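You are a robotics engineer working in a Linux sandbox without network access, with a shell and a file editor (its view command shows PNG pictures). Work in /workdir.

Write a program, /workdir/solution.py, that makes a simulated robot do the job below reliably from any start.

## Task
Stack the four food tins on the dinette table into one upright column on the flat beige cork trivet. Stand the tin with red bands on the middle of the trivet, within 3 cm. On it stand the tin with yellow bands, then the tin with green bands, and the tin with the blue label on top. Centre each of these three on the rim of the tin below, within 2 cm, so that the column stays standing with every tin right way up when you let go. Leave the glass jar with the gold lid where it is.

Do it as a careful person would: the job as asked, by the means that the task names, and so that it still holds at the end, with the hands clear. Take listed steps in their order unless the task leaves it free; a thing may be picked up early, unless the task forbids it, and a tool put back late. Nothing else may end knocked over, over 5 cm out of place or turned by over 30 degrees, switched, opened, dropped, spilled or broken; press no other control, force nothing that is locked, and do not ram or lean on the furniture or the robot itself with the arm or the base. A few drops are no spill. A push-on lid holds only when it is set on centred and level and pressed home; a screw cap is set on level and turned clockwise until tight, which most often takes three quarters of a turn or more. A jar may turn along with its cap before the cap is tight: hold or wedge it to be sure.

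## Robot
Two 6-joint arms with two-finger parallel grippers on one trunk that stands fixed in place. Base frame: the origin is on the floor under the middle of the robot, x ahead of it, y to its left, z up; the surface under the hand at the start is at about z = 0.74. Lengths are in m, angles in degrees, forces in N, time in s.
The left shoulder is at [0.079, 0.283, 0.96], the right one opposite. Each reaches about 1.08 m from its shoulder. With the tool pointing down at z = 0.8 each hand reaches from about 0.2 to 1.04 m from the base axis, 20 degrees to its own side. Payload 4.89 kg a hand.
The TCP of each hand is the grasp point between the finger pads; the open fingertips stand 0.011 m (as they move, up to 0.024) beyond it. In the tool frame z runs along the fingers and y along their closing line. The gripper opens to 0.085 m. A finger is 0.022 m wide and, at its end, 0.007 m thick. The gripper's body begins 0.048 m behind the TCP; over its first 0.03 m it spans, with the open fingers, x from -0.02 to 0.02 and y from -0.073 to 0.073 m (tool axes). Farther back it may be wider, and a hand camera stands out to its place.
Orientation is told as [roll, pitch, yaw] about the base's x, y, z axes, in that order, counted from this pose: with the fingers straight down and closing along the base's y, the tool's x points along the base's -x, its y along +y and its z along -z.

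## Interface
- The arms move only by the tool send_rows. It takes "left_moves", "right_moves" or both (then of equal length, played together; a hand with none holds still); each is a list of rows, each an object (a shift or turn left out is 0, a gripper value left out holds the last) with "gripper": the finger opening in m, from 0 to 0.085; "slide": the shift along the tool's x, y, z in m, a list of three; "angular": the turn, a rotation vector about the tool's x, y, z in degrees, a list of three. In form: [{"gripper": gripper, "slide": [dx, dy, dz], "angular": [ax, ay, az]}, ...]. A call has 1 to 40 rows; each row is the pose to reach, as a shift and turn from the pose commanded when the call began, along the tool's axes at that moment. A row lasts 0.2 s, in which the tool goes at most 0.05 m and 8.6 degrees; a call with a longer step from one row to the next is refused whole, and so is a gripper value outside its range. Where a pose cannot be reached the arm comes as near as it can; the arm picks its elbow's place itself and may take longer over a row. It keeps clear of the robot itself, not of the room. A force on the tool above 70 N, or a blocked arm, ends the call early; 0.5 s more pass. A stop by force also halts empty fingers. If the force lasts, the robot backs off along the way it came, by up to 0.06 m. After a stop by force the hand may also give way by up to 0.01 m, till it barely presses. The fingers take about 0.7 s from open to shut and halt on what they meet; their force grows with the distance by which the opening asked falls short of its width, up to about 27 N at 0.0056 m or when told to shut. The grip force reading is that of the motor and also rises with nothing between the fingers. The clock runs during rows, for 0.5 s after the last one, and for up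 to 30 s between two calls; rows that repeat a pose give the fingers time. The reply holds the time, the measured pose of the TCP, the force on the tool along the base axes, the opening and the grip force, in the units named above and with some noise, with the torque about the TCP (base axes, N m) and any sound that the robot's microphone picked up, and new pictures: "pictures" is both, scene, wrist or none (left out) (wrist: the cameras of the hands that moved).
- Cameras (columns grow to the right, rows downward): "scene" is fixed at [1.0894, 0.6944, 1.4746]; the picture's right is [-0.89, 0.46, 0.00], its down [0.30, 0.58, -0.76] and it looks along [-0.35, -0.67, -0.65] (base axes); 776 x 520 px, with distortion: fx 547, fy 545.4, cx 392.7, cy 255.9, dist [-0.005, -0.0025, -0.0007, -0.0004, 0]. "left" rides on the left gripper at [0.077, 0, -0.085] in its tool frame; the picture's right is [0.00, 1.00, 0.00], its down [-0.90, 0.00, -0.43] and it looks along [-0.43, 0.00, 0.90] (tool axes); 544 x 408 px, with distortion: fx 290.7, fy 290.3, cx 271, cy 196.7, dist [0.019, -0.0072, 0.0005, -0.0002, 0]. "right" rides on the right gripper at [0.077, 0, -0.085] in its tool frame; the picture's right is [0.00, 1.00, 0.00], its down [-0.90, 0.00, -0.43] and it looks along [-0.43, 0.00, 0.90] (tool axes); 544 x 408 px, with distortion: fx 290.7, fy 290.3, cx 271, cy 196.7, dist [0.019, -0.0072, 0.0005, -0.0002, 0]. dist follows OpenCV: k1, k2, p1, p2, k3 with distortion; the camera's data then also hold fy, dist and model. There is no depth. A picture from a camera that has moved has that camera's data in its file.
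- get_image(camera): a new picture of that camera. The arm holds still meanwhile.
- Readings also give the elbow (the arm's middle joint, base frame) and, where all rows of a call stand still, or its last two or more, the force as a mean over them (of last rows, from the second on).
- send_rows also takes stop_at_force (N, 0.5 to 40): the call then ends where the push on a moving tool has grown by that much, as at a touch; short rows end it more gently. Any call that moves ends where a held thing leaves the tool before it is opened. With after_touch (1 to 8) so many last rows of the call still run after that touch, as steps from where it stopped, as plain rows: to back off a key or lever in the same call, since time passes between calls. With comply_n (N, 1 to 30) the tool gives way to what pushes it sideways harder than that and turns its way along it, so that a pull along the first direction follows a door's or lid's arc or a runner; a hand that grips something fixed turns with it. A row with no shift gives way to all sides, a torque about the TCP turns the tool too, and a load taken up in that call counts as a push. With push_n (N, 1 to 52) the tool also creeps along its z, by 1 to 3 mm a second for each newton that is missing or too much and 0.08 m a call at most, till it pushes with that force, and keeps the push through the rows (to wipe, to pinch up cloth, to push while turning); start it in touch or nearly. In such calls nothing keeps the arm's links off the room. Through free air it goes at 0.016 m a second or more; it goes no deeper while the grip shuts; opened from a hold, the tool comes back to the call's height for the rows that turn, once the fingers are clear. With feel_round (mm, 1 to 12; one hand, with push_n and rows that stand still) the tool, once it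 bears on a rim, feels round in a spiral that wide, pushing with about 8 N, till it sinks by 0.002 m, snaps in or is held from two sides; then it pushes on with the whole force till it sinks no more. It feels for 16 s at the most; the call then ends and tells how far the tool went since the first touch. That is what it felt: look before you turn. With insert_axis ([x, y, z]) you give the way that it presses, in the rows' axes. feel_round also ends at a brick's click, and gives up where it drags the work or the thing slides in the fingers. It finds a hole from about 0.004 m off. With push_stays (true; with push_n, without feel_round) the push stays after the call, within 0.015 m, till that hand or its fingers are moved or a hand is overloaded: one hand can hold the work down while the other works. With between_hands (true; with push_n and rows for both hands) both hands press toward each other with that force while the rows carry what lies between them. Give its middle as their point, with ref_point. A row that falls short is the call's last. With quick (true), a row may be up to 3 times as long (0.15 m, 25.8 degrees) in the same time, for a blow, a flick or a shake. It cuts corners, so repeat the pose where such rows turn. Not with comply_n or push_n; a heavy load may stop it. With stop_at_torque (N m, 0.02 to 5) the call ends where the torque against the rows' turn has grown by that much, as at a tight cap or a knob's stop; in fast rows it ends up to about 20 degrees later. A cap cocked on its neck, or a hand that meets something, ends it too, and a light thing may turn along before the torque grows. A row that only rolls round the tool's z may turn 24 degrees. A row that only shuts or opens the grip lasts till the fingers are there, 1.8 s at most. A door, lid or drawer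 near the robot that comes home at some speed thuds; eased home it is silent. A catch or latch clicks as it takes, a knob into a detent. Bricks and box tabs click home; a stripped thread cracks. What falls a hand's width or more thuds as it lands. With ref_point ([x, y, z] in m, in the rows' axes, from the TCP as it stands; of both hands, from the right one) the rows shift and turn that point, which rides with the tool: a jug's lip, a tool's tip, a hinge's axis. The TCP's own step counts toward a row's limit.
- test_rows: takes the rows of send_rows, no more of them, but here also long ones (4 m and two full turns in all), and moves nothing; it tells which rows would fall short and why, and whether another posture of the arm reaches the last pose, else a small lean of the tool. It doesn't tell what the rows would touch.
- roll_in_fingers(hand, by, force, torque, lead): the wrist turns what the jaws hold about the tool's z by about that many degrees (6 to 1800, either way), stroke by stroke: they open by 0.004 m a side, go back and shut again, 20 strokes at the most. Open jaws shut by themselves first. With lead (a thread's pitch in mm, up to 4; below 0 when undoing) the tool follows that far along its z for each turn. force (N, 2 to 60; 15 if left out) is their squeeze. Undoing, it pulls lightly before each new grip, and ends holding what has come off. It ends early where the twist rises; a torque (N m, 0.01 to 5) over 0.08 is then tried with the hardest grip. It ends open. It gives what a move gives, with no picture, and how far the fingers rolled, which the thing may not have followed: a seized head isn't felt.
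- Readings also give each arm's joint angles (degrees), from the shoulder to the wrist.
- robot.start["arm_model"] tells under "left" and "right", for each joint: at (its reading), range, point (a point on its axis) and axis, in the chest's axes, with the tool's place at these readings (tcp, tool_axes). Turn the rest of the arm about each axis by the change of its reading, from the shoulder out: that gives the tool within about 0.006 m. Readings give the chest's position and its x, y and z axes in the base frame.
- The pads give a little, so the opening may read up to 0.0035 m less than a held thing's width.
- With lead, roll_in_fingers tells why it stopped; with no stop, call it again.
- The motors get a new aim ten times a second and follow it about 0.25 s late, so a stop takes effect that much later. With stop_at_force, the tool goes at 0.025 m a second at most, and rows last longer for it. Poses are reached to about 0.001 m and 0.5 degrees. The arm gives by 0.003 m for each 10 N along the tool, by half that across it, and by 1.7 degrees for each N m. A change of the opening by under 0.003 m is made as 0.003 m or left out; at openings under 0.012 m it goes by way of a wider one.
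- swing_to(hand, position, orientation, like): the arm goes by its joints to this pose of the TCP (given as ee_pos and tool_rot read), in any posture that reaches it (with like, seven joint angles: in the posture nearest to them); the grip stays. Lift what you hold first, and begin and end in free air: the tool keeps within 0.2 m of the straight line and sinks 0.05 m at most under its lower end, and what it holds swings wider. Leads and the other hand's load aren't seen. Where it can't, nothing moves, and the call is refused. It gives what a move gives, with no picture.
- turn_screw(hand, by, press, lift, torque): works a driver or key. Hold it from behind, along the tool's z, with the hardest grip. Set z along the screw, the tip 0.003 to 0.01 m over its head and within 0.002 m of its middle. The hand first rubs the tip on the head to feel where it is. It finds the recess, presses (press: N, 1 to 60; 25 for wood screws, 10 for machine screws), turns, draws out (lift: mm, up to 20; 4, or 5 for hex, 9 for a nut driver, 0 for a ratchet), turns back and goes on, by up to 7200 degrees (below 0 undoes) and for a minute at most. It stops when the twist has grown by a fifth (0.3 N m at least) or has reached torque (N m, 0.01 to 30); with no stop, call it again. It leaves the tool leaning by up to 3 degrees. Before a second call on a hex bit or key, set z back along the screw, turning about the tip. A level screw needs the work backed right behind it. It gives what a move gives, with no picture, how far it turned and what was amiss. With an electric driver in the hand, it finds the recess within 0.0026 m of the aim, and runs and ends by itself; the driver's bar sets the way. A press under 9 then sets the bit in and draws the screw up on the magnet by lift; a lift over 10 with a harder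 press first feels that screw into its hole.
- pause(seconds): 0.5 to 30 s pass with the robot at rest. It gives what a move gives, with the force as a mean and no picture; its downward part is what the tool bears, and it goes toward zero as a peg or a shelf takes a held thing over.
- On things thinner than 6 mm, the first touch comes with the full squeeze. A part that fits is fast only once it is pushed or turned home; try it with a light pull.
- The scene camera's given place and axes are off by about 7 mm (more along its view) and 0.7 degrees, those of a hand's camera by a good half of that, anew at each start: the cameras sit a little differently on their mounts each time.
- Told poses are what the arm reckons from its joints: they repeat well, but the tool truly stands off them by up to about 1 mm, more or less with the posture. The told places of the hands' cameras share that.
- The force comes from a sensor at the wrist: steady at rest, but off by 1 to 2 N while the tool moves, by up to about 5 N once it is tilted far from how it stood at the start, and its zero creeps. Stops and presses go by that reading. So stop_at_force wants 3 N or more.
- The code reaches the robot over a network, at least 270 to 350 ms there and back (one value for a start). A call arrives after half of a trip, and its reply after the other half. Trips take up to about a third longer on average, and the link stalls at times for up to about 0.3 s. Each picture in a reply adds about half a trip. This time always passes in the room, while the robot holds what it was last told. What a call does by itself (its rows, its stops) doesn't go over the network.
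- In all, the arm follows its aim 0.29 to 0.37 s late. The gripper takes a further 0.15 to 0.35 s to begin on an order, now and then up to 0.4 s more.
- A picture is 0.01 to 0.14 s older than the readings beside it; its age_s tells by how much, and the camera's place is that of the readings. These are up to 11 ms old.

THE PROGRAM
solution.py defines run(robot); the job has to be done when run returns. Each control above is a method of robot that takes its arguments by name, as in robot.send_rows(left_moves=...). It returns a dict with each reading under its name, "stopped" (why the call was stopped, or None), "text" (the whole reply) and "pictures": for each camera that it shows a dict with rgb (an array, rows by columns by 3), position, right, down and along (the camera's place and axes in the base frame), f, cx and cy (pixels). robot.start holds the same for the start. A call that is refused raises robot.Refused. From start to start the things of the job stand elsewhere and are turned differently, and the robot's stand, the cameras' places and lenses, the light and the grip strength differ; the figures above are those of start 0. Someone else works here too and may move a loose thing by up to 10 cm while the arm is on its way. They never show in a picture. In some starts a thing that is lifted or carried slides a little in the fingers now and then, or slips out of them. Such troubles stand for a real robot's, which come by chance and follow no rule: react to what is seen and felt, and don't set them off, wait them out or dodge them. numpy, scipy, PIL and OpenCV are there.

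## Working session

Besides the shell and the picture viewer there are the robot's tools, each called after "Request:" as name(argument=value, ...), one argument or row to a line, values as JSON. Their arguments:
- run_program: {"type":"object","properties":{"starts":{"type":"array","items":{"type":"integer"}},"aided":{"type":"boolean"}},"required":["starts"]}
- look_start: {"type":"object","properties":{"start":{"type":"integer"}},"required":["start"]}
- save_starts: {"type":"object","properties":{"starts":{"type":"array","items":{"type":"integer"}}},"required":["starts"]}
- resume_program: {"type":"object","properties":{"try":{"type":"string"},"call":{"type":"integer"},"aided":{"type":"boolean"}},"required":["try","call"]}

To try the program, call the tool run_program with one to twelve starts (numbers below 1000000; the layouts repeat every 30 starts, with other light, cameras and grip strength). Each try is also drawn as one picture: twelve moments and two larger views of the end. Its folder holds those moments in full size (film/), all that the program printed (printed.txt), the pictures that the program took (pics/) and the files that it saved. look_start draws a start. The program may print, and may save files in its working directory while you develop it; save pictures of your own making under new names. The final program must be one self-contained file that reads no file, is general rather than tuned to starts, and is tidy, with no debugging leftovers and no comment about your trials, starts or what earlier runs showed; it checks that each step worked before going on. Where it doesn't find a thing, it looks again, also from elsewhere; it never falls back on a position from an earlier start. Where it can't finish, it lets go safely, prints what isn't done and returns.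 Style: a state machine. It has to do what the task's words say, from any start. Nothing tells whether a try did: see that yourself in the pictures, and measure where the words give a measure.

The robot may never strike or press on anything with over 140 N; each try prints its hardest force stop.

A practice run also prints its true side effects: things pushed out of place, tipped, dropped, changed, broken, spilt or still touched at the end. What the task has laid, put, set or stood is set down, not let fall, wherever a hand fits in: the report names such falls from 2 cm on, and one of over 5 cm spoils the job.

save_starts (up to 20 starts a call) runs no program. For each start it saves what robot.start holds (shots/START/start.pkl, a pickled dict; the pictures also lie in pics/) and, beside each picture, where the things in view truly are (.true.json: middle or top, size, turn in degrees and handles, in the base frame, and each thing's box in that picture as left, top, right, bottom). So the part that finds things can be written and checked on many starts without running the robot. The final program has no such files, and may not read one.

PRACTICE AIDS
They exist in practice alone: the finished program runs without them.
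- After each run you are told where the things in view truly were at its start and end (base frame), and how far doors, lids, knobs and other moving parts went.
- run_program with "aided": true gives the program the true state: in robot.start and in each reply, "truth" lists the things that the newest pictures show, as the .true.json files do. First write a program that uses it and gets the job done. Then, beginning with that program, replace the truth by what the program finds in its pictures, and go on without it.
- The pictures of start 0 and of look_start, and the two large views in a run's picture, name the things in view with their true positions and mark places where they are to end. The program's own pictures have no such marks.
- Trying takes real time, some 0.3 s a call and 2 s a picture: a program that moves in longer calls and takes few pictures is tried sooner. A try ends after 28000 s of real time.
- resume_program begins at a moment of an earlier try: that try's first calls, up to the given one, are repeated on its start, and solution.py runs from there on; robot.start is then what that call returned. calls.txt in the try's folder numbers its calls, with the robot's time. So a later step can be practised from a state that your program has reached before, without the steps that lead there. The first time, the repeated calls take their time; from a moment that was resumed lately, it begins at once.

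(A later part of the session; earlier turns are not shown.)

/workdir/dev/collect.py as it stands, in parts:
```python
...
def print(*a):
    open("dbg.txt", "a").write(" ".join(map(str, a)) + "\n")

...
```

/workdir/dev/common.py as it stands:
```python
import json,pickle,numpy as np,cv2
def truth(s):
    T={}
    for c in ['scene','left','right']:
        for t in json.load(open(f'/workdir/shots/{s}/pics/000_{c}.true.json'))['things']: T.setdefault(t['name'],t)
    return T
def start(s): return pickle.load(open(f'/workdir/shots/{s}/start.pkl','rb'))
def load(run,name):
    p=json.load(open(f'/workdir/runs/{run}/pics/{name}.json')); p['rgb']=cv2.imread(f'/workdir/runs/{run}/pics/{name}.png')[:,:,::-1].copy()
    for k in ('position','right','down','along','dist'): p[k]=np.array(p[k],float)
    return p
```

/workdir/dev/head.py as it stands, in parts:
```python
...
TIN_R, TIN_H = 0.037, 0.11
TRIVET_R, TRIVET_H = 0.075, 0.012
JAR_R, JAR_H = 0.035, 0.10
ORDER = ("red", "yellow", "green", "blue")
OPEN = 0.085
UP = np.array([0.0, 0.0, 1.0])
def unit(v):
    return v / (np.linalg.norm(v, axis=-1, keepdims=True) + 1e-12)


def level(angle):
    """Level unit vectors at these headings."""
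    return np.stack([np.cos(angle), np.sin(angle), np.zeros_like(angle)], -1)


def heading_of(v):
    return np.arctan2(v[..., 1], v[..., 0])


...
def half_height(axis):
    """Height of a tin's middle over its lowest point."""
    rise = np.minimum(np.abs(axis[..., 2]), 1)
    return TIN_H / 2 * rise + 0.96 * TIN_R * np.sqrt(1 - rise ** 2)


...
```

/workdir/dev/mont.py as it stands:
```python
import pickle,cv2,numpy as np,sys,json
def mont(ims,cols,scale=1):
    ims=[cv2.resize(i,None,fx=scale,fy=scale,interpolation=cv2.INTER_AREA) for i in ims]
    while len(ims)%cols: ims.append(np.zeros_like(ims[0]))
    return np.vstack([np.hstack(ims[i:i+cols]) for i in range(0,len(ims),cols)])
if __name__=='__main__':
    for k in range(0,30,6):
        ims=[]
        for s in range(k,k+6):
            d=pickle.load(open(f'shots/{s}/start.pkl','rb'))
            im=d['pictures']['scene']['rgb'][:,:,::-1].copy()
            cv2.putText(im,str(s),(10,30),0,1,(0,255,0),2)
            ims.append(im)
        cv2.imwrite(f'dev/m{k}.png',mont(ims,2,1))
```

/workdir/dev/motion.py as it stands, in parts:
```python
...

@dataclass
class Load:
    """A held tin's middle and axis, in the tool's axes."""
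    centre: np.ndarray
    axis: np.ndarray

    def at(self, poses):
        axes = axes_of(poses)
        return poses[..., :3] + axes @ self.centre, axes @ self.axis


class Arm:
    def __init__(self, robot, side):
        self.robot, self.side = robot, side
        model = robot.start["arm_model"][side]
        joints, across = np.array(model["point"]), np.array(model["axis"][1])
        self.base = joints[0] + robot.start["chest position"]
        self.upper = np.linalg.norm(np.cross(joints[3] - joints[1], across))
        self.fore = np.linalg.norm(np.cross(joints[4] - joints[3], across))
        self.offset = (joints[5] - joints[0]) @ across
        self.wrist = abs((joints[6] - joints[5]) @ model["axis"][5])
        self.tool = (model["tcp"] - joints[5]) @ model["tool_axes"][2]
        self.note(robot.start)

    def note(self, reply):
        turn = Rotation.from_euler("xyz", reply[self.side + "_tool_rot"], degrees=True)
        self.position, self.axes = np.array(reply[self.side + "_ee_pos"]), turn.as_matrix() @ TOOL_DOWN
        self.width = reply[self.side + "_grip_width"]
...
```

```bash
cd /workdir/dev; cat > vis1.py <<'E'

# ---------------------------------------------------------------- pictures

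CAMERA_AT = np.array([0.077, 0.0, -0.085])
CAMERA_AXES = unit(np.array([[0, 1, 0], [-0.903, 0, -0.43], [-0.43, 0, 0.903]])).T
# Edges of one open finger's pad, in the tool's axes: (from, to, weight, bounds its pale side).
PAD_EDGES = [((0.011, 0.0439, -0.0256), (0.011, 0.0439, 0.0067), 1.0, True),
             ((0.011, 0.0492, -0.0026), (0.011, 0.0492, -0.0256), 1.0, True),
             ((0.011, 0.0492, -0.0266), (0.011, 0.0439, -0.0266), 0.4, False),
             ((0.007, 0.0492, -0.0265), (0.007, 0.0439, -0.0265), 0.4, True),
             ((0.008, 0.0429, 0.0117), (0.008, 0.0482, 0.0117), 0.4, False),
             ((-0.0105, 0.0425, -0.0246), (-0.0105, 0.0425, 0.0057), 0.7, False)]


class View:
    """One picture with its camera: maps points to pixels and colours."""

    def __init__(self, picture, position, axes):
        self.position, self.axes = np.asarray(position, float), axes
        self.focal = np.array([picture["f"], picture.get("fy", picture["f"])])
        self.middle = np.array([picture["cx"], picture["cy"]])
        self.dist = picture.get("dist", np.zeros(5))
        self.rgb = np.asarray(picture["rgb"], np.float32)
        self.clear = np.pad(np.ones(np.array(self.rgb.shape[:2]) - 4, np.float32), 2)
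        self.shades = {}

    def shade(self, blur):
        """The blurred picture in logarithms, so that a step between two colours is the same in any light."""
        if blur not in self.shades:
            self.shades[blur] = np.log(cv2.GaussianBlur(self.rgb, (0, 0), blur) + 12)
        return self.shades[blur]

    def pixels(self, points):
        local = ((points - self.position) @ self.axes).astype(np.float32)
        depth = np.maximum(local[..., 2], 1e-3)
        x, y = (local[..., 0] / depth).clip(-3, 3), (local[..., 1] / depth).clip(-3, 3)
        k1, k2, p1, p2 = map(float, self.dist[:4])
        r2 = np.minimum(x * x + y * y, 2)
        gain = 1 + r2 * (k1 + k2 * r2)
        return np.stack([x * gain + 2 * p1 * x * y + p2 * (r2 + 2 * x * x),
                         y * gain + 2 * p2 * x * y + p1 * (r2 + 2 * y * y)], -1) * self.focal + self.middle

    def steps(self, curves, blur):
        """The step in colour across each piece of the curves, and whether that piece is in plain view."""
        pixels = self.pixels(curves)
        middle = (pixels[..., 1:, :] + pixels[..., :-1, :]) / 2
        across = blur * unit(np.diff(pixels, axis=-2))[..., ::-1] * [1, -1]
        image = self.shade(blur)
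        return sample(image, middle - across) - sample(image, middle + across), sample(self.clear, middle)


def sample(image, pixels):
    flat = pixels.reshape(-1, 2).astype(np.float32)
    rows = np.resize(flat, (-(-len(flat) // 512), 512, 2))
    values = cv2.remap(image, rows, None, cv2.INTER_LINEAR, borderMode=cv2.BORDER_REPLICATE)
    return values.reshape(-1, *image.shape[2:])[:len(flat)].reshape(pixels.shape[:-1] + image.shape[2:])


def climb(score, start, spans, stages, count=120):
    """Maximise score(candidates, blur) round start; stages holds (share of the spans, blur) from coarse to fine."""
    random, best = np.random.default_rng(0), np.array(start, float)
    spread = np.diag(np.asarray(spans, float))
    for blur in stages:
        trials = best + np.vstack([np.zeros(len(best)), random.normal(size=(count, len(best))) @ spread])
        values = score(trials, blur)
        order = np.argsort(-values)[:count // 12]
        best, away = trials[order[0]], trials[order] - trials[order[0]]
        spread = np.linalg.cholesky(away.T @ away / len(order) + 0.06 * spread.T @ spread).T
    return best, values[order[0]]


def camera_mount(picture):
    """A hand camera's true place and axes on its tool, from where it shows the open fingers."""
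    view = View(picture, CAMERA_AT, CAMERA_AXES)
    edges = [np.linspace(a, b, 9)[::side] * [1, side, 1] for side in (-1, 1) for a, b, _, _ in PAD_EDGES]
    weights, pale = (np.tile([edge[k] for edge in PAD_EDGES], 2)[:, None] for k in (2, 3))

    def turns(trials):
        return Rotation.from_rotvec(np.outer(trials[:, 3], CAMERA_AXES[:, 2])).as_matrix()

    def score(trials, blur):
        seen = (np.array(edges) - CAMERA_AT - trials[:, None, None, :3]) @ turns(trials)[:, None] + CAMERA_AT
        step = view.steps(seen, blur)[0]
        step = np.where(pale, step.mean(-1), np.linalg.norm(step, axis=-1) / 1.7)
        return (np.tanh(step / 0.4) * weights).mean((1, 2))

    coarse = np.array(list(itertools.product(*[np.linspace(-0.011, 0.011, 19)] * 3, [0])))
    best, _ = climb(score, coarse[score(coarse, 2).argmax()], [0.001, 0.001, 0.001, 0.007], [2, 1, 1, 1, 1, 1])
    return CAMERA_AT + best[:3], turns(best[None])[0] @ CAMERA_AXES

E
cat > data.py <<'E'
import glob,os,json,pickle,numpy as np,cv2
from common import load,start,truth
exec(open('/workdir/dev/head.py').read()); exec(open('/workdir/dev/vis1.py').read())
NAMES = {"tomatoes tin": "red", "sweetcorn tin": "yellow", "pears tin": "green", "chowder tin": "blue", "cork trivet": "trivet","marmalade jar":"jar"}
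DOWN=np.diag([-1.,1,-1])
def build():
    D=[]
    for s in range(40):
        d=start(s); T={NAMES[n]:dict(c=np.array(t['centre']),a=UP,yaw=t['yaw']) for n,t in truth(s).items()}
        for c,p in d['pictures'].items():
            e=dict(id=f's{s}/{c}',src=s,cam=c,pic=p,T=T,held=None)
            if c!='scene':
                e['mount']=camera_mount(p); e['arm']=(np.array(d[c+'_ee_pos']),Rotation.from_euler('xyz',d[c+'_tool_rot'],degrees=True).as_matrix()@DOWN,d[c+'_grip_width'])
            D.append(e)
    for f in sorted(glob.glob('/workdir/runs/00[56]*/log.json')):
        run=f.split('/')[-2]; log=json.load(open(f))
        nums=sorted({os.path.basename(p)[:3] for p in glob.glob(f'/workdir/runs/{run}/pics/*.png')})
        assert len(nums)==len(log),(run,len(nums),len(log))
        M={c:camera_mount(load(run,'000_'+c)) for c in ('left','right')}
        for n,l in list(zip(nums,log))[1:]:
            T={}
            yaw={NAMES[t['name']]:t['yaw'] for t in l['truth']}
            for k,(c,a,tilt) in l['things'].items():
                a=np.array(a)
                if tilt<3: a=UP
                elif not(tilt>87 and abs(a[2])<.1): a=None
                T[k]=dict(c=np.array(c),a=a,yaw=yaw.get(k))
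            for c in l['cams']:
                e=dict(id=f'{run}/{n}_{c}',src=run,cam=c,pic=load(run,f'{n}_{c}'),T=T,held=l['held'],arms=l['arms'])
                if c!='scene': e['mount']=M[c]; a=l['arms'][c]; e['arm']=(np.array(a[0]),np.array(a[1]),a[2])
                D.append(e)
    pickle.dump(D,open('/workdir/dev/data.pkl','wb'))
def view_of(e):
    p=e['pic']
    if e['cam']=='scene': return View(p,p['position'],np.array([p[k] for k in ('right','down','along')]).T)
    pos,R,w=e['arm']; return View(p,pos+R@e['mount'][0],R@e['mount'][1])
if __name__=='__main__':
    build(); D=pickle.load(open('/workdir/dev/data.pkl','rb')); print(len(D))
    M=np.array([np.r_[(e['mount'][0]-CAMERA_AT)*1e3,Rotation.from_matrix(e['mount'][1]@CAMERA_AXES.T).as_rotvec(degrees=True)@CAMERA_AXES[:,2]] for e in D[:120] if 'mount' in e]); print(M.mean(0),M.std(0),np.abs(M).max(0))
E
time python3 data.py
cat > stats.py <<'E'
from data import *
D=pickle.load(open('data.pkl','rb'))
S={}
for e in D:
    if e['cam']=='scene': continue
    v=view_of(e); sh=v.shade(0.6)
    for n,t in e['T'].items():
        if t['a'] is None: continue
        c,a=t['c'],t['a']; dist=np.linalg.norm(c-v.position)
        px=v.pixels(c)
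        if dist>0.45 or not(40<px[0]<500 and 30<px[1]<235): continue
        if n in ORDER:
            d=v.position-c; u=unit(d-(d@a)*a); w=np.cross(a,u)
            if abs(unit(d)@a)>.85: continue
            th=np.linspace(-.8,.8,7)[:,None]
            for k,h in dict(top=.0983,under=.0905,body=.068,over=.0135,low=.0085,rim=.106).items():
                col=np.median(sample(sh,v.pixels(c+(h-.055)*a+.0355*(np.cos(th)*u+np.sin(th)*w))),0); S.setdefault((n,k),[]).append(col)
            if d@a>.09: S.setdefault(('lid',''),[]).append(sample(sh,v.pixels((c+.053*a)[None]))[0])
        else:
            S.setdefault((n,''),[]).append(sample(sh,v.pixels((c+UP*(.006 if n=='trivet' else .05))[None]))[0])
        if n=='trivet': S.setdefault(('table',''),[]).append(np.median(sample(sh,v.pixels(c+.09*level(np.linspace(0,6,12)))),0))
for k,v in sorted(S.items()):
    v=np.array(v); f=np.c_[v[:,0]-v[:,1],v[:,1]-v[:,2],v.mean(1)]
    q=np.percentile(f,[7,50,93],axis=0).T
    print(k,len(v),' | '.join(' '.join(f'{x:.2f}' for x in r) for r in q))
for n in ORDER:
    for a,b in [('top','under'),('low','over'),('top','rim')]:
        d=np.array(S[n,a])-np.array(S[n,b]); print(n,a,b,np.round(np.median(d,0),2),np.round(np.median(np.abs(d-np.median(d,0)),0),2))
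E
python3 stats.py
```

```text
735
[ 0.13783695  0.37782001 -0.66222086  0.05920274] [3.29070971 2.5150393  3.90146276 0.26078071] [8.26481415 5.60055129 9.38719275 0.79482864]
('blue', 'body') 61 -0.35 -0.25 0.17 | -0.40 -0.34 0.27 | 4.20 4.63 4.98
('blue', 'low') 61 -0.13 0.13 0.23 | -0.23 0.15 0.33 | 3.62 4.10 4.89
('blue', 'over') 61 -0.34 -0.21 0.15 | -0.39 -0.31 0.29 | 3.94 4.55 4.89
('blue', 'rim') 61 0.14 0.25 0.33 | 0.22 0.34 0.49 | 4.17 4.45 4.93
('blue', 'top') 61 0.02 0.15 0.21 | 0.14 0.29 0.41 | 4.63 5.14 5.50
('blue', 'under') 61 -0.34 -0.21 0.18 | -0.39 -0.30 0.29 | 4.09 4.62 5.18
('green', 'body') 82 -0.02 0.03 0.18 | 0.01 0.18 0.35 | 4.98 5.47 5.58
('green', 'low') 82 -0.40 -0.25 0.08 | 0.21 0.36 0.44 | 4.29 4.69 5.36
('green', 'over') 82 -0.04 0.04 0.16 | 0.08 0.25 0.35 | 4.91 5.30 5.51
('green', 'rim') 82 0.08 0.20 0.28 | 0.12 0.30 0.38 | 4.25 4.58 5.24
('green', 'top') 82 -0.41 -0.33 -0.04 | 0.27 0.38 0.46 | 4.14 4.72 5.03
('green', 'under') 82 -0.06 0.02 0.19 | 0.03 0.20 0.35 | 4.91 5.43 5.56
('jar', '') 31 0.04 0.28 0.37 | 0.17 0.52 0.81 | 4.24 4.55 5.42
('lid', '') 109 0.08 0.19 0.29 | 0.10 0.25 0.36 | 4.27 4.63 5.32
('red', 'body') 54 -0.01 0.03 0.16 | 0.03 0.18 0.32 | 5.13 5.47 5.57
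('red', 'low') 54 0.49 0.92 1.06 | 0.16 0.26 0.32 | 4.30 4.64 5.07
('red', 'over') 54 0.00 0.10 0.22 | 0.10 0.22 0.33 | 5.03 5.38 5.55
('red', 'rim') 54 0.08 0.21 0.29 | 0.12 0.31 0.40 | 4.27 4.58 5.08
('red', 'top') 54 0.80 0.95 1.01 | 0.19 0.25 0.31 | 4.27 4.69 4.97
('red', 'under') 54 -0.01 0.03 0.17 | 0.02 0.18 0.32 | 5.08 5.47 5.57
('table', '') 56 0.22 0.35 0.40 | 0.32 0.46 0.54 | 4.43 4.64 4.86
('trivet', '') 56 -0.09 0.09 0.26 | -0.00 0.29 0.47 | 4.80 5.35 5.58
('yellow', 'body') 69 -0.02 0.03 0.16 | -0.00 0.11 0.25 | 5.04 5.45 5.59
('yellow', 'low') 69 0.05 0.16 0.28 | 0.32 0.74 1.09 | 4.50 5.14 5.37
('yellow', 'over') 69 -0.02 0.06 0.14 | 0.02 0.17 0.48 | 5.00 5.45 5.57
('yellow', 'rim') 69 0.15 0.24 0.35 | 0.21 0.33 0.41 | 4.24 4.52 4.77
('yellow', 'top') 69 0.01 0.23 0.34 | 0.56 1.01 1.19 | 4.37 4.97 5.38
('yellow', 'under') 69 -0.00 0.05 0.18 | 0.00 0.15 0.32 | 4.94 5.42 5.59
red top under [-0.15 -1.07 -1.12] [0.1  0.06 0.08]
red low over [-0.19 -0.99 -1.05] [0.06 0.15 0.15]
red top rim [ 0.53 -0.19 -0.14] [0.16 0.18 0.18]
yellow top under [-0.07 -0.23 -1.1 ] [0.05 0.06 0.1 ]
yellow low over [-0.04 -0.15 -0.72] [0.03 0.08 0.28]
yellow top rim [ 0.59  0.62 -0.05] [0.14 0.25 0.35]
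green top under [-0.92 -0.53 -0.71] [0.13 0.1  0.06]
green low over [-0.74 -0.46 -0.63] [0.28 0.16 0.15]
green top rim [-0.19  0.33  0.27] [0.17 0.25 0.24]
blue top under [1.01 0.67 0.11] [0.17 0.11 0.06]
blue low over [-0.11 -0.41 -0.79] [0.08 0.19 0.33]
blue top rim [0.59 0.7  0.8 ] [0.12 0.18 0.26]
real	0m30.213s
user	0m24.062s
sys	0m4.908s
```

```bash
cd /workdir/dev; cat > t2.py <<'E'
from data import *
from mont import mont
D=pickle.load(open('data.pkl','rb'))
acc=[];jars=[];un=[]
for e in D:
    v=view_of(e)
    t=e['T'].get('trivet')
    if t and e['cam']!='scene' and isinstance(e['src'],int):
        px=v.pixels(t['c'])
        if 60<px[0]<480 and 40<px[1]<225:
            g=np.linspace(-.09,.09,361); a=np.radians(t['yaw'])
            P=t['c']+.006*UP+g[None,:,None]*level(np.array(a))+g[::-1,None,None]*level(np.array(a+np.pi/2))
            acc.append(sample(v.rgb,v.pixels(P)))
    t=e['T'].get('jar')
    if t:
        px=v.pixels(t['c']); d=np.linalg.norm(t['c']-v.position); r=v.focal[0]*.08/d
        H,W=v.rgb.shape[:2]
        if r<px[0]<W-r and r<px[1]<H-r and (e['cam']=='scene' and isinstance(e['src'],int) or e['cam']!='scene' and d<.3 and px[1]<260):
            jars.append(cv2.resize(e['pic']['rgb'][int(px[1]-r):int(px[1]+r),int(px[0]-r):int(px[0]+r),::-1],(150,150),interpolation=cv2.INTER_CUBIC))
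            if e['cam']!='scene':
                a=heading_of(v.position-t['c'])+np.radians(np.linspace(-70,70,75)); h=np.linspace(.11,-.01,361)
                im=sample(v.rgb,v.pixels(t['c']+.034*level(a)[None]+(h[:,None,None]-.05)*UP))[:,:,::-1].astype(np.uint8).copy()
                for k in range(11): cv2.line(im,(0,30+k*30),(6,30+k*30),(0,255,0),1)
                un.append(im)
m=np.median(acc,0); print(len(acc),len(jars),len(un))
g=m.mean(-1); mask=(g>(g[180,180]+g[10,180])/2).astype(np.uint8)
c=max(cv2.findContours(mask,0,1)[0],key=cv2.contourArea); M=cv2.moments(c); print('centroid',(M['m10']/M['m00']-180)/2,(180-M['m01']/M['m00'])/2)
print([((p[0]-180)/2,(180-p[1])/2) for p in cv2.approxPolyDP(c,1.6,True)[:,0].tolist()])
top=np.hstack([m[:,:,::-1].astype(np.uint8)]+un[::max(1,len(un)//11)][:11]); J=mont(jars[::max(1,len(jars)//24)][:24],8)
top=cv2.copyMakeBorder(top,0,0,0,max(0,1200-top.shape[1]),0)[:,:1200]
cv2.imwrite('a.png',np.vstack([top,J]))
E
python3 t2.py
```

```text
41 20 5
centroid 1.1215253029223078 2.240102598416428
[(-68.5, -12.5), (-67.5, -18.5), (-65.0, -23.0), (-58.0, -26.0), (12.5, -38.5), (19.0, -38.0), (53.5, -22.5), (66.5, -15.0), (69.0, -8.0), (69.0, 0.0), (66.0, 26.0), (62.0, 32.0), (55.5, 35.0), (-3.0, 36.5), (-6.0, 37.5), (-41.5, 39.0), (-48.0, 38.0), (-53.0, 34.5), (-57.0, 25.5)]
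```

View /workdir/dev/a.png

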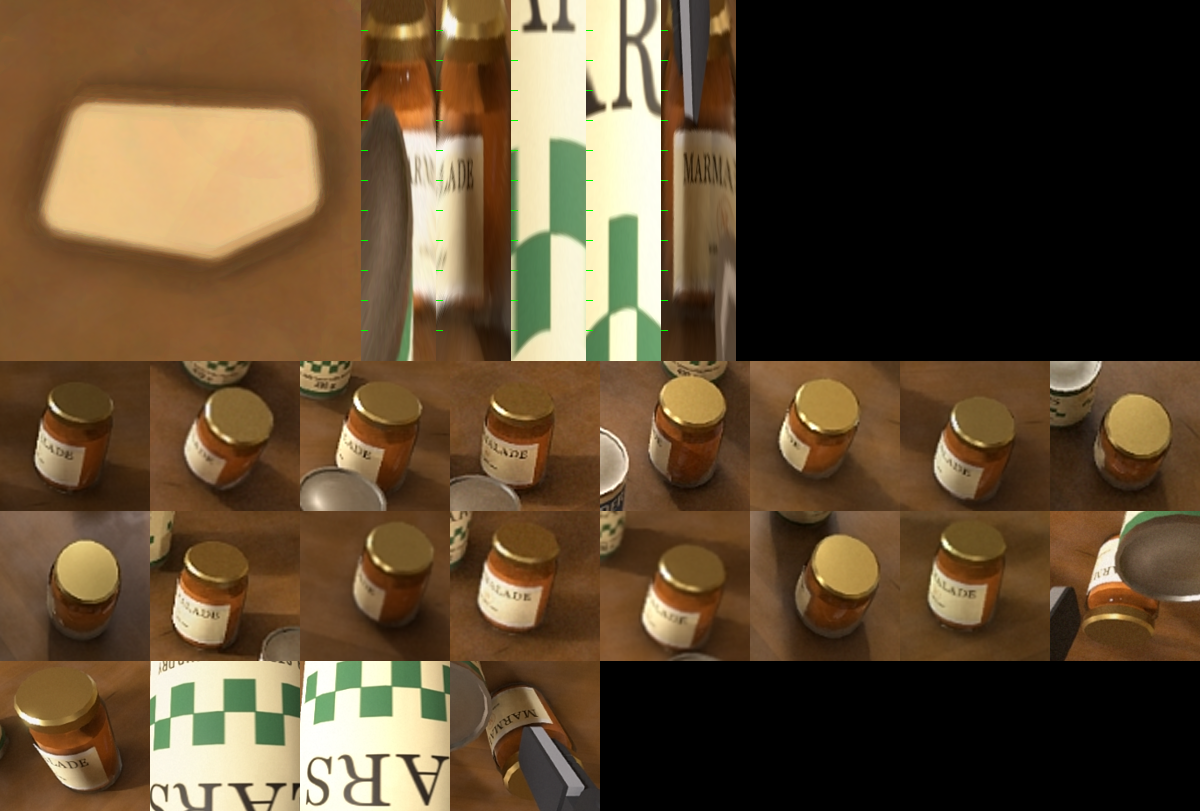

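```bash
cd /workdir/dev; python3 - <<'E'
s=open('head.py').read()
a=s.index('@dataclass\nclass Thing')
s=s[:a]+'''@dataclass
class Thing:
    """A thing's middle, its axis (a tin's points to its lid) and how far off the middle may be."""
    name: str
    centre: np.ndarray
    axis: np.ndarray = field(default_factory=UP.copy)
    doubt: float = 0.0

    @property
    def upright(self):
        return self.axis[2] > 0.98

    @property
    def on_end(self):
        return abs(self.axis[2]) > 0.98

    @property
    def top(self):
        return self.centre[2] + {"trivet": TRIVET_H / 2, "jar": JAR_H / 2}.get(self.name, half_height(self.axis))

    def cylinders(self):
        """Upright cylinders (x, y, bottom, top, radius) that hold the thing."""
        radius, shifts = (TIN_R, [0]) if self.on_end else (0.046 if self.name == "trivet" else 0.04, [-0.033, 0, 0.033])
        return [(*(self.centre + shift * self.axis)[:2], 2 * self.centre[2] - self.top, self.top, radius + self.doubt)
                for shift in shifts]

'''
s=s.replace("TRIVET_R, TRIVET_H = 0.075, 0.012\nJAR_R, JAR_H = 0.035, 0.10\n","TRIVET_H, JAR_H = 0.012, 0.10\n")
open('head.py','w').write(s)
s=open('vis1.py').read()
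s=s.replace('''        self.clear = np.pad(np.ones(np.array(self.rgb.shape[:2]) - 4, np.float32), 2)
''','')
a=s.index('    def steps('); b=s.index('def sample(')
s=s[:a]+'''    def shows(self, pixels):
        return ((pixels > 1) & (pixels < np.array(self.rgb.shape[1::-1]) - 2)).all(-1)

    def pixel_size(self, point):
        return np.linalg.norm(point - self.position, axis=-1) / self.focal[0]


'''+s[b:]
s=s.replace('''        step = view.steps(seen, blur)[0]
''','''        pixels = view.pixels(seen)
        middle = (pixels[..., 1:, :] + pixels[..., :-1, :]) / 2
        across = blur * unit(np.diff(pixels, axis=-2))[..., ::-1] * [1, -1]
        step = sample(view.shade(blur), middle - across) - sample(view.shade(blur), middle + across)
''')
open('vis1.py','w').write(s)
E
cat > vis2.py <<'E'

# A thing is known by its borders: pairs of points, one on each side of a border, between
# which a named tint falls off ("edge" stands for any change of colour).

LABEL_R = 0.0357
TOP_BAND, LOW_BAND = (0.094, 0.1026), (0.0055, 0.0118)
TRIVET_CORNERS = np.array([[-0.070, -0.025], [0.018, -0.042], [0.072, -0.015], [0.066, 0.033], [-0.052, 0.038]])


def tint(kind, colours):
    """How strongly these (logarithmic) colours show a tint: about 1 in full, 0 for wood and bare label."""
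    warm, sunny = colours[..., 0] - colours[..., 1], colours[..., 1] - colours[..., 2]
    if kind == "bright":
        return colours.mean(-1) / 0.6
    if kind == "red":
        return np.maximum(warm - 0.7 * sunny - 0.05, 0) / 0.55
    if kind == "yellow":
        return np.maximum(sunny - 1.3 * np.abs(warm - 0.12) - 0.2, 0) / 0.45
    if kind == "green":
        return np.maximum(np.minimum(0.08 - warm, sunny + 0.05), 0) / 0.3
    if kind == "blue":
        return np.maximum(0.15 - warm - sunny, 0) / 0.5
    if kind == "gold":
        return (sunny - 1.5 * np.abs(warm - 0.1)) / 0.3
    return np.minimum(warm, sunny + 0.15) / 0.25


class Can:
    """Points on cylinders with these middles and axes, by their angle from the side that faces the eye."""

    def __init__(self, centre, axis, eye, height):
        self.foot, self.axis = (centre - height / 2 * axis)[:, None], axis[:, None]
        self.rise = ((eye - centre) * axis).sum(-1)[:, None]
        aside = eye - centre - self.rise * axis
        self.front = unit(aside)[:, None]
        self.flank = np.cross(self.axis, self.front)
        self.limb = np.arccos(np.minimum(TIN_R / (np.linalg.norm(aside, axis=-1) + 1e-9), 1))[:, None]

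    def at(self, radius, angle, height):
        x, y, z = (np.asarray(v)[..., None] for v in (radius * np.cos(angle), radius * np.sin(angle), height))
        return self.foot + x * self.front + y * self.flank + z * self.axis


def tin_borders(name, centre, axis, eye, reach, share):
    can = Can(centre, axis, eye, TIN_H)
    front, thin = 0.85 * can.limb * share, np.minimum(reach, 0.003)

    def ring(height, step, kind, weight, radius=LABEL_R):
        return can.at(radius, front, height + step), can.at(radius, front, height - step), kind, weight

    def flank(side, kind, weight):
        angle, height = side * can.limb + 0 * share, 0.053 + 0.037 * share
        return can.at(LABEL_R - reach, angle, height), can.at(LABEL_R + reach, angle, height), kind, weight

    if name == "blue":
        yield ring(TOP_BAND[0], -reach, name, 1.0)
        yield from (ring(TOP_BAND[0], reach, "bright", 0.5), ring(TOP_BAND[1], -reach, "bright", 0.5),
                    ring(LOW_BAND[1], thin, name, 0.6), ring(LOW_BAND[1], thin, "bright", 0.3))
    else:
        yield ring(TOP_BAND[0], reach, name, 1.0)
        yield from (ring(TOP_BAND[1], -reach, name, 0.8), ring(LOW_BAND[1], -thin, name, 0.7),
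                    ring(LOW_BAND[0], thin, name, 0.4))
    for side in (-1, 1):
        yield flank(side, name if name == "blue" else "bright", 0.35)
        yield flank(side, "edge", 0.5)
    yield from (ring(TIN_H, -reach, "edge", 0.3, TIN_R), ring(0, reach, "edge", 0.2, TIN_R))
    end, open_to_view = TIN_H * (can.rise > 0), np.abs(can.rise) > TIN_H / 2
    for side in (-1, 1):
        angle = np.pi + side * (np.pi - can.limb) * (0.5 + 0.45 * share)
        yield can.at(TIN_R - reach, angle, end), can.at(TIN_R + reach, angle, end), "edge", 0.6 * open_to_view


def jar_borders(name, centre, axis, eye, reach, share):
    can = Can(centre, axis, eye, JAR_H)
    front, lid, body = 0.8 * can.limb * share, 0.031, 0.034
    yield can.at(body, front, 0.076), can.at(lid - 0.008, front, JAR_H), "orange", 1.0
    yield can.at(lid, front, 0.087 + reach), can.at(lid, front, 0.087 - reach), "gold", 0.7
    for side in (-1, 1):
        angle = np.pi + side * (np.pi - can.limb) * (0.5 + 0.45 * share)
        inner, outer = can.at(lid - reach, angle, JAR_H), can.at(lid + reach, angle, JAR_H)
        yield from ((inner, outer, "gold", 0.7), (inner, outer, "edge", 0.5))
        angle, height = side * can.limb + 0 * share, 0.045 + 0.03 * share
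        yield can.at(body - reach, angle, height), can.at(body + reach, angle, height), "edge", 0.5
        yield can.at(body, side * (0.45 + 0.4 * share) * can.limb, 0.073), can.at(body + 0.01, angle, height), "orange", 0.5


def trivet_borders(name, centre, axis, eye, reach, share):
    plane = np.stack([axis, np.cross(UP, axis)], 1)
    for a, b in zip(TRIVET_CORNERS, np.roll(TRIVET_CORNERS, -1, 0)):
        edge = (centre + TRIVET_H / 2 * UP)[:, None] + ((a + b) / 2 + np.outer(0.4 * share, b - a)) @ plane
        out = (unit(b - a)[::-1] * [1, -1] @ plane)[:, None] * np.asarray(reach)[..., None]
        yield from ((edge - out, edge + out, "bright", 0.7), (edge - out, edge + out, "edge", 0.4))
        yield edge - 0.012 * unit(out), edge + 0.014 * unit(out), "bright", 0.4


def borders(view, name, centre, axis, reach, count):
    model = {"trivet": trivet_borders, "jar": jar_borders}.get(name, tin_borders)
    return model(name, centre, axis, view.position, reach, np.linspace(-1, 1, count) * (count > 1))


def evidence(view, inner, outer, kind):
    """How well each pair of points shows its border (-1 to 1), and how well the picture can tell (0 to 1)."""
    near, far = view.pixels(inner), view.pixels(outer)
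    a, b = sample(view.shade(0.7), near), sample(view.shade(0.7), far)
    step = np.linalg.norm(a - b, axis=-1) / 0.5 if kind == "edge" else 1.5 * (tint(kind, a) - tint(kind, b))
    return np.tanh(step), view.shows(near) * view.shows(far) * np.minimum(np.linalg.norm(near - far, axis=-1) / 2, 1)


def likeness(view, name, centre, axis, reach, count=7, clear=None):
    """For each candidate: how well its tints show, how well its outline shows, and how much of it can be told."""
    sums = np.zeros((2, 3, len(centre)))
    for k, (inner, outer, kind, weight) in enumerate(borders(view, name, centre, axis, reach, count)):
        shown, told = evidence(view, inner, outer, kind)
        told = weight * told * (1 if clear is None else clear[k])
        sums[int(kind == "edge")] += [(told * shown).mean(-1), told.mean(-1), (weight + 0 * told).mean(-1)]
    tints, outline = sums[:, 0] / (0.85 * sums[:, 1] + 0.15 * sums[:, 2])
    return tints, outline, sums[0, 1] / sums[0, 2]


def in_the_clear(view, thing, balls, count):
    """Which of a thing's border points are not behind one of these balls (x, y, z, radius)."""
    clear, rays = [], balls[:, :3] - view.position
    for inner, _, _, _ in borders(view, thing.name, thing.centre[None], thing.axis[None], 0.001, count):
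        sight = inner[0] - view.position
        along = unit(sight) @ rays.T
        hit = ((rays ** 2).sum(-1) - along ** 2 < balls[:, 3] ** 2) & (along > 0)
        clear.append(~(hit & (along < np.linalg.norm(sight, axis=-1)[:, None])).any(-1))
    return clear


@dataclass
class Sighting:
    thing: Thing
    tints: float
    outline: float
    told: float

    @property
    def score(self):
        return 0.6 * self.tints + 0.4 * self.outline


def fit(view, thing, shifts, turns, balls):
    """Fit a thing to a picture, letting it shift by about these vectors and turn by about these."""
    shifts, turns = np.reshape(shifts, (-1, 3)), np.reshape(turns, (-1, 3))
    size = view.pixel_size(thing.centre)

    def place(trials):
        turn = Rotation.from_rotvec(trials[:, len(shifts):] @ turns)
        return thing.centre + trials[:, :len(shifts)] @ shifts, turn.apply(thing.axis)

    def score(trials, reach):
        tints, outline, _ = likeness(view, thing.name, *place(trials), reach, 9, clear)
        return 0.6 * tints + 0.4 * outline - 0.002 * (trials ** 2).sum(1)

    clear, fine = in_the_clear(view, thing, balls, 9), min(1.3 * size, 0.004)
    free = len(shifts) + len(turns)
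    best, _ = climb(score, np.zeros(free), np.ones(free), np.geomspace(0.004, fine, 2 + free), 60 * free)
    centre, axis = place(best[None])
    found = Thing(thing.name, centre[0], axis[0])
    marks = likeness(view, thing.name, centre, axis, np.clip(2 * size, 0.0015, 0.004), 9, in_the_clear(view, found, balls, 9))
    return Sighting(found, *(float(mark[0]) for mark in marks))


def sweep(view, name, spots, axes, count):
    """The best few candidates, well apart, among all these spots with all these axes."""
    spots = spots[view.shows(view.pixels(spots))]
    centre, axis = np.repeat(spots, len(axes), 0), np.tile(axes, (len(spots), 1))
    if not len(spots):
        return []
    inner, outer, kind, _ = next(borders(view, name, centre, axis, 0.004, 1))
    first = evidence(view, inner, outer, kind)[0][:, 0]
    keep = np.argsort(-first)[:min(30000, max(1, (first > 0.15).sum()))]
    for columns, quota in ((2, 2000), (5, 300)):
        tints, outline, _ = likeness(view, name, centre[keep], axis[keep], 0.004, columns)
        keep = keep[np.argsort(-0.7 * tints - 0.3 * outline)[:quota]]
    found = []
    while len(keep) and len(found) < count:
        found.append(Thing(name, centre[keep[0]], axis[keep[0]]))
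        keep = keep[np.linalg.norm(centre[keep] - centre[keep[0]], axis=1) > 0.025]
    return found


def spots_at(height, step, low=(0.25, -0.6), high=(1.25, 0.6)):
    x, y = np.meshgrid(np.arange(low[0], high[0], step), np.arange(low[1], high[1], step))
    return np.stack([x.ravel(), y.ravel(), np.full(x.size, height)], 1)

E
cat > ev.py <<'E'
from data import *
exec(open('/workdir/dev/vis2.py').read()); exec(open('/workdir/dev/motion.py').read())
D=pickle.load(open('/workdir/dev/data.pkl','rb'))
class R0: start=start(0)
ARM={s:Arm(R0,s) for s in('left','right')}
def balls_of(e,name):
    B=[np.zeros((0,4))]
    for n,t in e['T'].items():
        if n not in(name,'trivet'):
            a=UP if t['a'] is None else t['a']
            B+= [np.r_[t['c']+k*a,.038][None] for k in(-.03,0,.03)]
    arms=e.get('arms') or ({e['cam']:e['arm']} if 'arm' in e else {})
    for s,(p,Rm,w) in arms.items():
        Rm=np.array(Rm); pose=np.r_[p,heading_of(Rm[:,1])-np.pi/2,np.arctan2(-Rm[2,0],-Rm[2,2])]
        c,r,_=ARM[s].body(pose); b=np.c_[c,r]
        if s==e['cam']: b=b[:8]
        B.append(b)
    return np.vstack(B)
def thing_of(n,t):
    if n=='trivet': return Thing(n,t['c'],level(np.radians(np.array(float(t['yaw'])))))
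    return Thing(n,t['c'],t['a'])
E
cat > ev1.py <<'E'
from ev import *
import time,sys
from multiprocessing import Pool
def job(i):
    e=D[i]; v=view_of(e); rng=np.random.default_rng(i); out=[]
    for n,t in e['T'].items():
        if t['a'] is None or (n=='trivet' and t['yaw'] is None): continue
        th=thing_of(n,t); B=balls_of(e,n)
        told=likeness(v,n,th.centre[None],th.axis[None],.004,9,in_the_clear(v,th,B,9))[2][0]
        if told<.2: continue
        sp=.012 if e['cam']=='scene' else .006
        g=Thing(n,th.centre+np.r_[rng.normal(0,.004,2),0],th.axis)
        s=fit(v,g,sp*np.eye(3)[:2],[] if th.on_end else [.08*UP],B)
        far=Thing(n,th.centre+.07*level(rng.uniform(0,6.3)),th.axis); f=fit(v,far,sp*np.eye(3)[:2],[] if th.on_end else [.08*UP],B)
        err=s.thing.centre-th.centre; d=unit((th.centre-v.position)*[1,1,0])
        out.append((i,n,e['cam']=='scene',th.on_end,np.linalg.norm(th.centre-v.position),err@d,np.cross(d,err)[2],s.tints,s.outline,s.told,f.tints,f.outline,f.told))
    return out
if __name__=='__main__':
    t=time.time()
    with Pool(2) as p: R=sum(p.map(job,range(0,len(D),int(sys.argv[1]))),[])
    pickle.dump(R,open('ev1.pkl','wb')); print(time.time()-t,len(R))
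    def rep(lbl,r):
        if not r: return
        a=np.array([x[4:] for x in r]); e=np.hypot(a[:,1],a[:,2])*1e3; P=lambda v,q:' '.join(f'{x:.2f}' for x in np.percentile(v,q))
        ok=a[:,8]>.3
        print(f'{lbl:18s} n={len(r):3d} bias {np.median(a[:,1])*1e3:5.1f} err50/90/99 {P(e,[50,90,99])} tints {P(a[:,3],[2,10,50])} outl {P(a[:,4],[2,10,50])} | false tints {P(a[ok,6],[50,95,100])} outl {P(a[ok,7],[50,95])}')
    for n in ORDER+('trivet','jar'):
        rep(n+' scene',[x for x in R if x[1]==n and x[2] and x[9]>.35])
        rep(n+' far',[x for x in R if x[1]==n and not x[2] and x[4]>.3 and x[9]>.35])
        rep(n+' near',[x for x in R if x[1]==n and not x[2] and x[4]<.3 and x[9]>.35])
E
OMP_NUM_THREADS=1 OPENBLAS_NUM_THREADS=1 python3 ev1.py 2
```

```text
61.44632077217102 1644
red scene          n=150 bias   1.4 err50/90/99 9.75 21.59 37.19 tints 0.16 0.19 0.44 outl 0.53 0.61 0.70 | false tints 0.09 0.82 0.89 outl 0.43 0.88
red far            n= 76 bias  -1.5 err50/90/99 2.62 6.12 11.00 tints 0.25 0.34 0.51 outl 0.58 0.61 0.74 | false tints 0.02 0.17 0.28 outl 0.34 0.54
red near           n= 34 bias  -0.7 err50/90/99 1.36 2.51 4.99 tints 0.45 0.56 0.71 outl 0.45 0.53 0.68 | false tints 0.05 0.27 0.79 outl 0.36 0.55
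yellow scene       n=157 bias  -1.2 err50/90/99 9.14 14.93 26.09 tints 0.13 0.21 0.48 outl 0.54 0.62 0.78 | false tints 0.11 0.67 0.93 outl 0.45 0.81
yellow far         n= 77 bias  -0.5 err50/90/99 3.31 6.95 13.86 tints 0.12 0.21 0.49 outl 0.52 0.56 0.77 | false tints 0.05 0.43 0.89 outl 0.37 0.66
yellow near        n= 48 bias  -0.8 err50/90/99 1.74 2.93 7.64 tints 0.19 0.29 0.65 outl 0.53 0.56 0.71 | false tints 0.04 0.23 0.47 outl 0.32 0.52
green scene        n=153 bias   2.0 err50/90/99 10.85 25.06 31.71 tints -0.01 0.08 0.38 outl 0.51 0.68 0.76 | false tints 0.08 0.52 0.79 outl 0.45 0.81
green far          n= 79 bias  -1.7 err50/90/99 3.15 6.48 10.24 tints 0.19 0.25 0.45 outl 0.54 0.62 0.75 | false tints 0.04 0.28 0.62 outl 0.34 0.53
green near         n= 50 bias  -0.9 err50/90/99 1.59 2.67 4.81 tints 0.19 0.42 0.62 outl 0.49 0.55 0.72 | false tints 0.07 0.18 0.30 outl 0.33 0.56
blue scene         n=155 bias  -0.0 err50/90/99 8.34 16.99 20.67 tints 0.04 0.07 0.47 outl 0.60 0.66 0.77 | false tints 0.08 0.62 0.87 outl 0.40 0.82
blue far           n= 82 bias  -1.8 err50/90/99 3.94 8.98 16.03 tints 0.27 0.43 0.67 outl 0.60 0.64 0.74 | false tints 0.08 0.35 0.47 outl 0.40 0.60
blue near          n= 26 bias  -1.5 err50/90/99 1.58 3.35 3.67 tints 0.28 0.46 0.72 outl 0.59 0.66 0.75 | false tints 0.07 0.24 0.30 outl 0.39 0.62
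trivet scene       n=155 bias   0.2 err50/90/99 9.41 17.90 28.74 tints 0.39 0.56 0.83 outl 0.65 0.77 0.93 | false tints 0.36 0.95 0.97 outl 0.49 0.98
trivet far         n= 90 bias  -4.1 err50/90/99 4.71 9.11 18.78 tints 0.54 0.61 0.89 outl 0.66 0.73 0.94 | false tints 0.16 0.59 0.90 outl 0.27 0.58
trivet near        n= 21 bias  -3.2 err50/90/99 4.01 6.35 6.82 tints 0.69 0.70 0.81 outl 0.73 0.75 0.88 | false tints 0.06 0.35 0.56 outl 0.26 0.44
jar scene          n=145 bias   0.8 err50/90/99 11.05 22.12 24.33 tints 0.61 0.65 0.75 outl 0.53 0.57 0.76 | false tints 0.15 0.76 0.83 outl 0.42 0.81
jar far            n= 72 bias  -1.9 err50/90/99 3.84 12.32 36.21 tints 0.37 0.47 0.64 outl 0.35 0.50 0.60 | false tints 0.11 0.37 0.61 outl 0.35 0.55
jar near           n=  9 bias   1.5 err50/90/99 2.62 32.23 38.39 tints 0.39 0.48 0.55 outl 0.46 0.51 0.59 | false tints 0.13 0.25 0.28 outl 0.27 0.53
```

```bash
cd /workdir/dev; cat >> ev.py <<'E'
from mont import mont
def crop(v,things,size=200,text=''):
    th=things[0]; px=v.pixels(th.centre); r=.085/v.pixel_size(th.centre); k=size/(2*r)
    M=np.array([[k,0,size/2-k*px[0]],[0,k,size/2-k*px[1]]])
    im=cv2.warpAffine(v.rgb[:,:,::-1].astype(np.uint8),M,(size,size),flags=cv2.INTER_CUBIC)
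    for th,col in zip(things,[(0,255,0),(255,0,255)]):
        for a,b,kind,w in borders(v,th.name,th.centre[None],th.axis[None],0.0,7):
            if np.max(w)>0:
                for p in v.pixels(a[0]): im[tuple(np.clip(np.round(M@np.r_[p,1]).astype(int)[::-1],0,size-1))]=col
    cv2.putText(im,text,(2,12),0,.4,(255,255,255),1); return im
E
cat > t3.py <<'E'
from ev import *
R=pickle.load(open('ev1.pkl','rb')); r=[x for x in R if x[2] and x[1] in ORDER and x[9]>.35 and x[7]<.25]; print(len(r))
ims=[]
for x in r[::len(r)//18][:18]:
    i,n=x[:2]; e=D[i]; v=view_of(e); th=thing_of(n,e['T'][n]); d=unit((th.centre-v.position)*[1,1,0])
    f=Thing(n,th.centre+x[5]*d+x[6]*np.cross(UP,d),th.axis)
    sp=spots_at(th.centre[2],.001,th.centre[:2]-.035,th.centre[:2]+.035); t,o,_=likeness(v,n,sp,np.tile(th.axis,(len(sp),1)),.003,7); k=(.6*t+.4*o).argmax()
    ims.append(crop(v,[f],220,f'{n} {x[7]:.2f} {x[8]:.2f} best {t[k]:.2f} {o[k]:.2f} {np.linalg.norm(sp[k]-f.centre)*1e3:.0f}'))
cv2.imwrite('a.png',mont(ims,6))
E
python3 t3.py
```

```text
123
```

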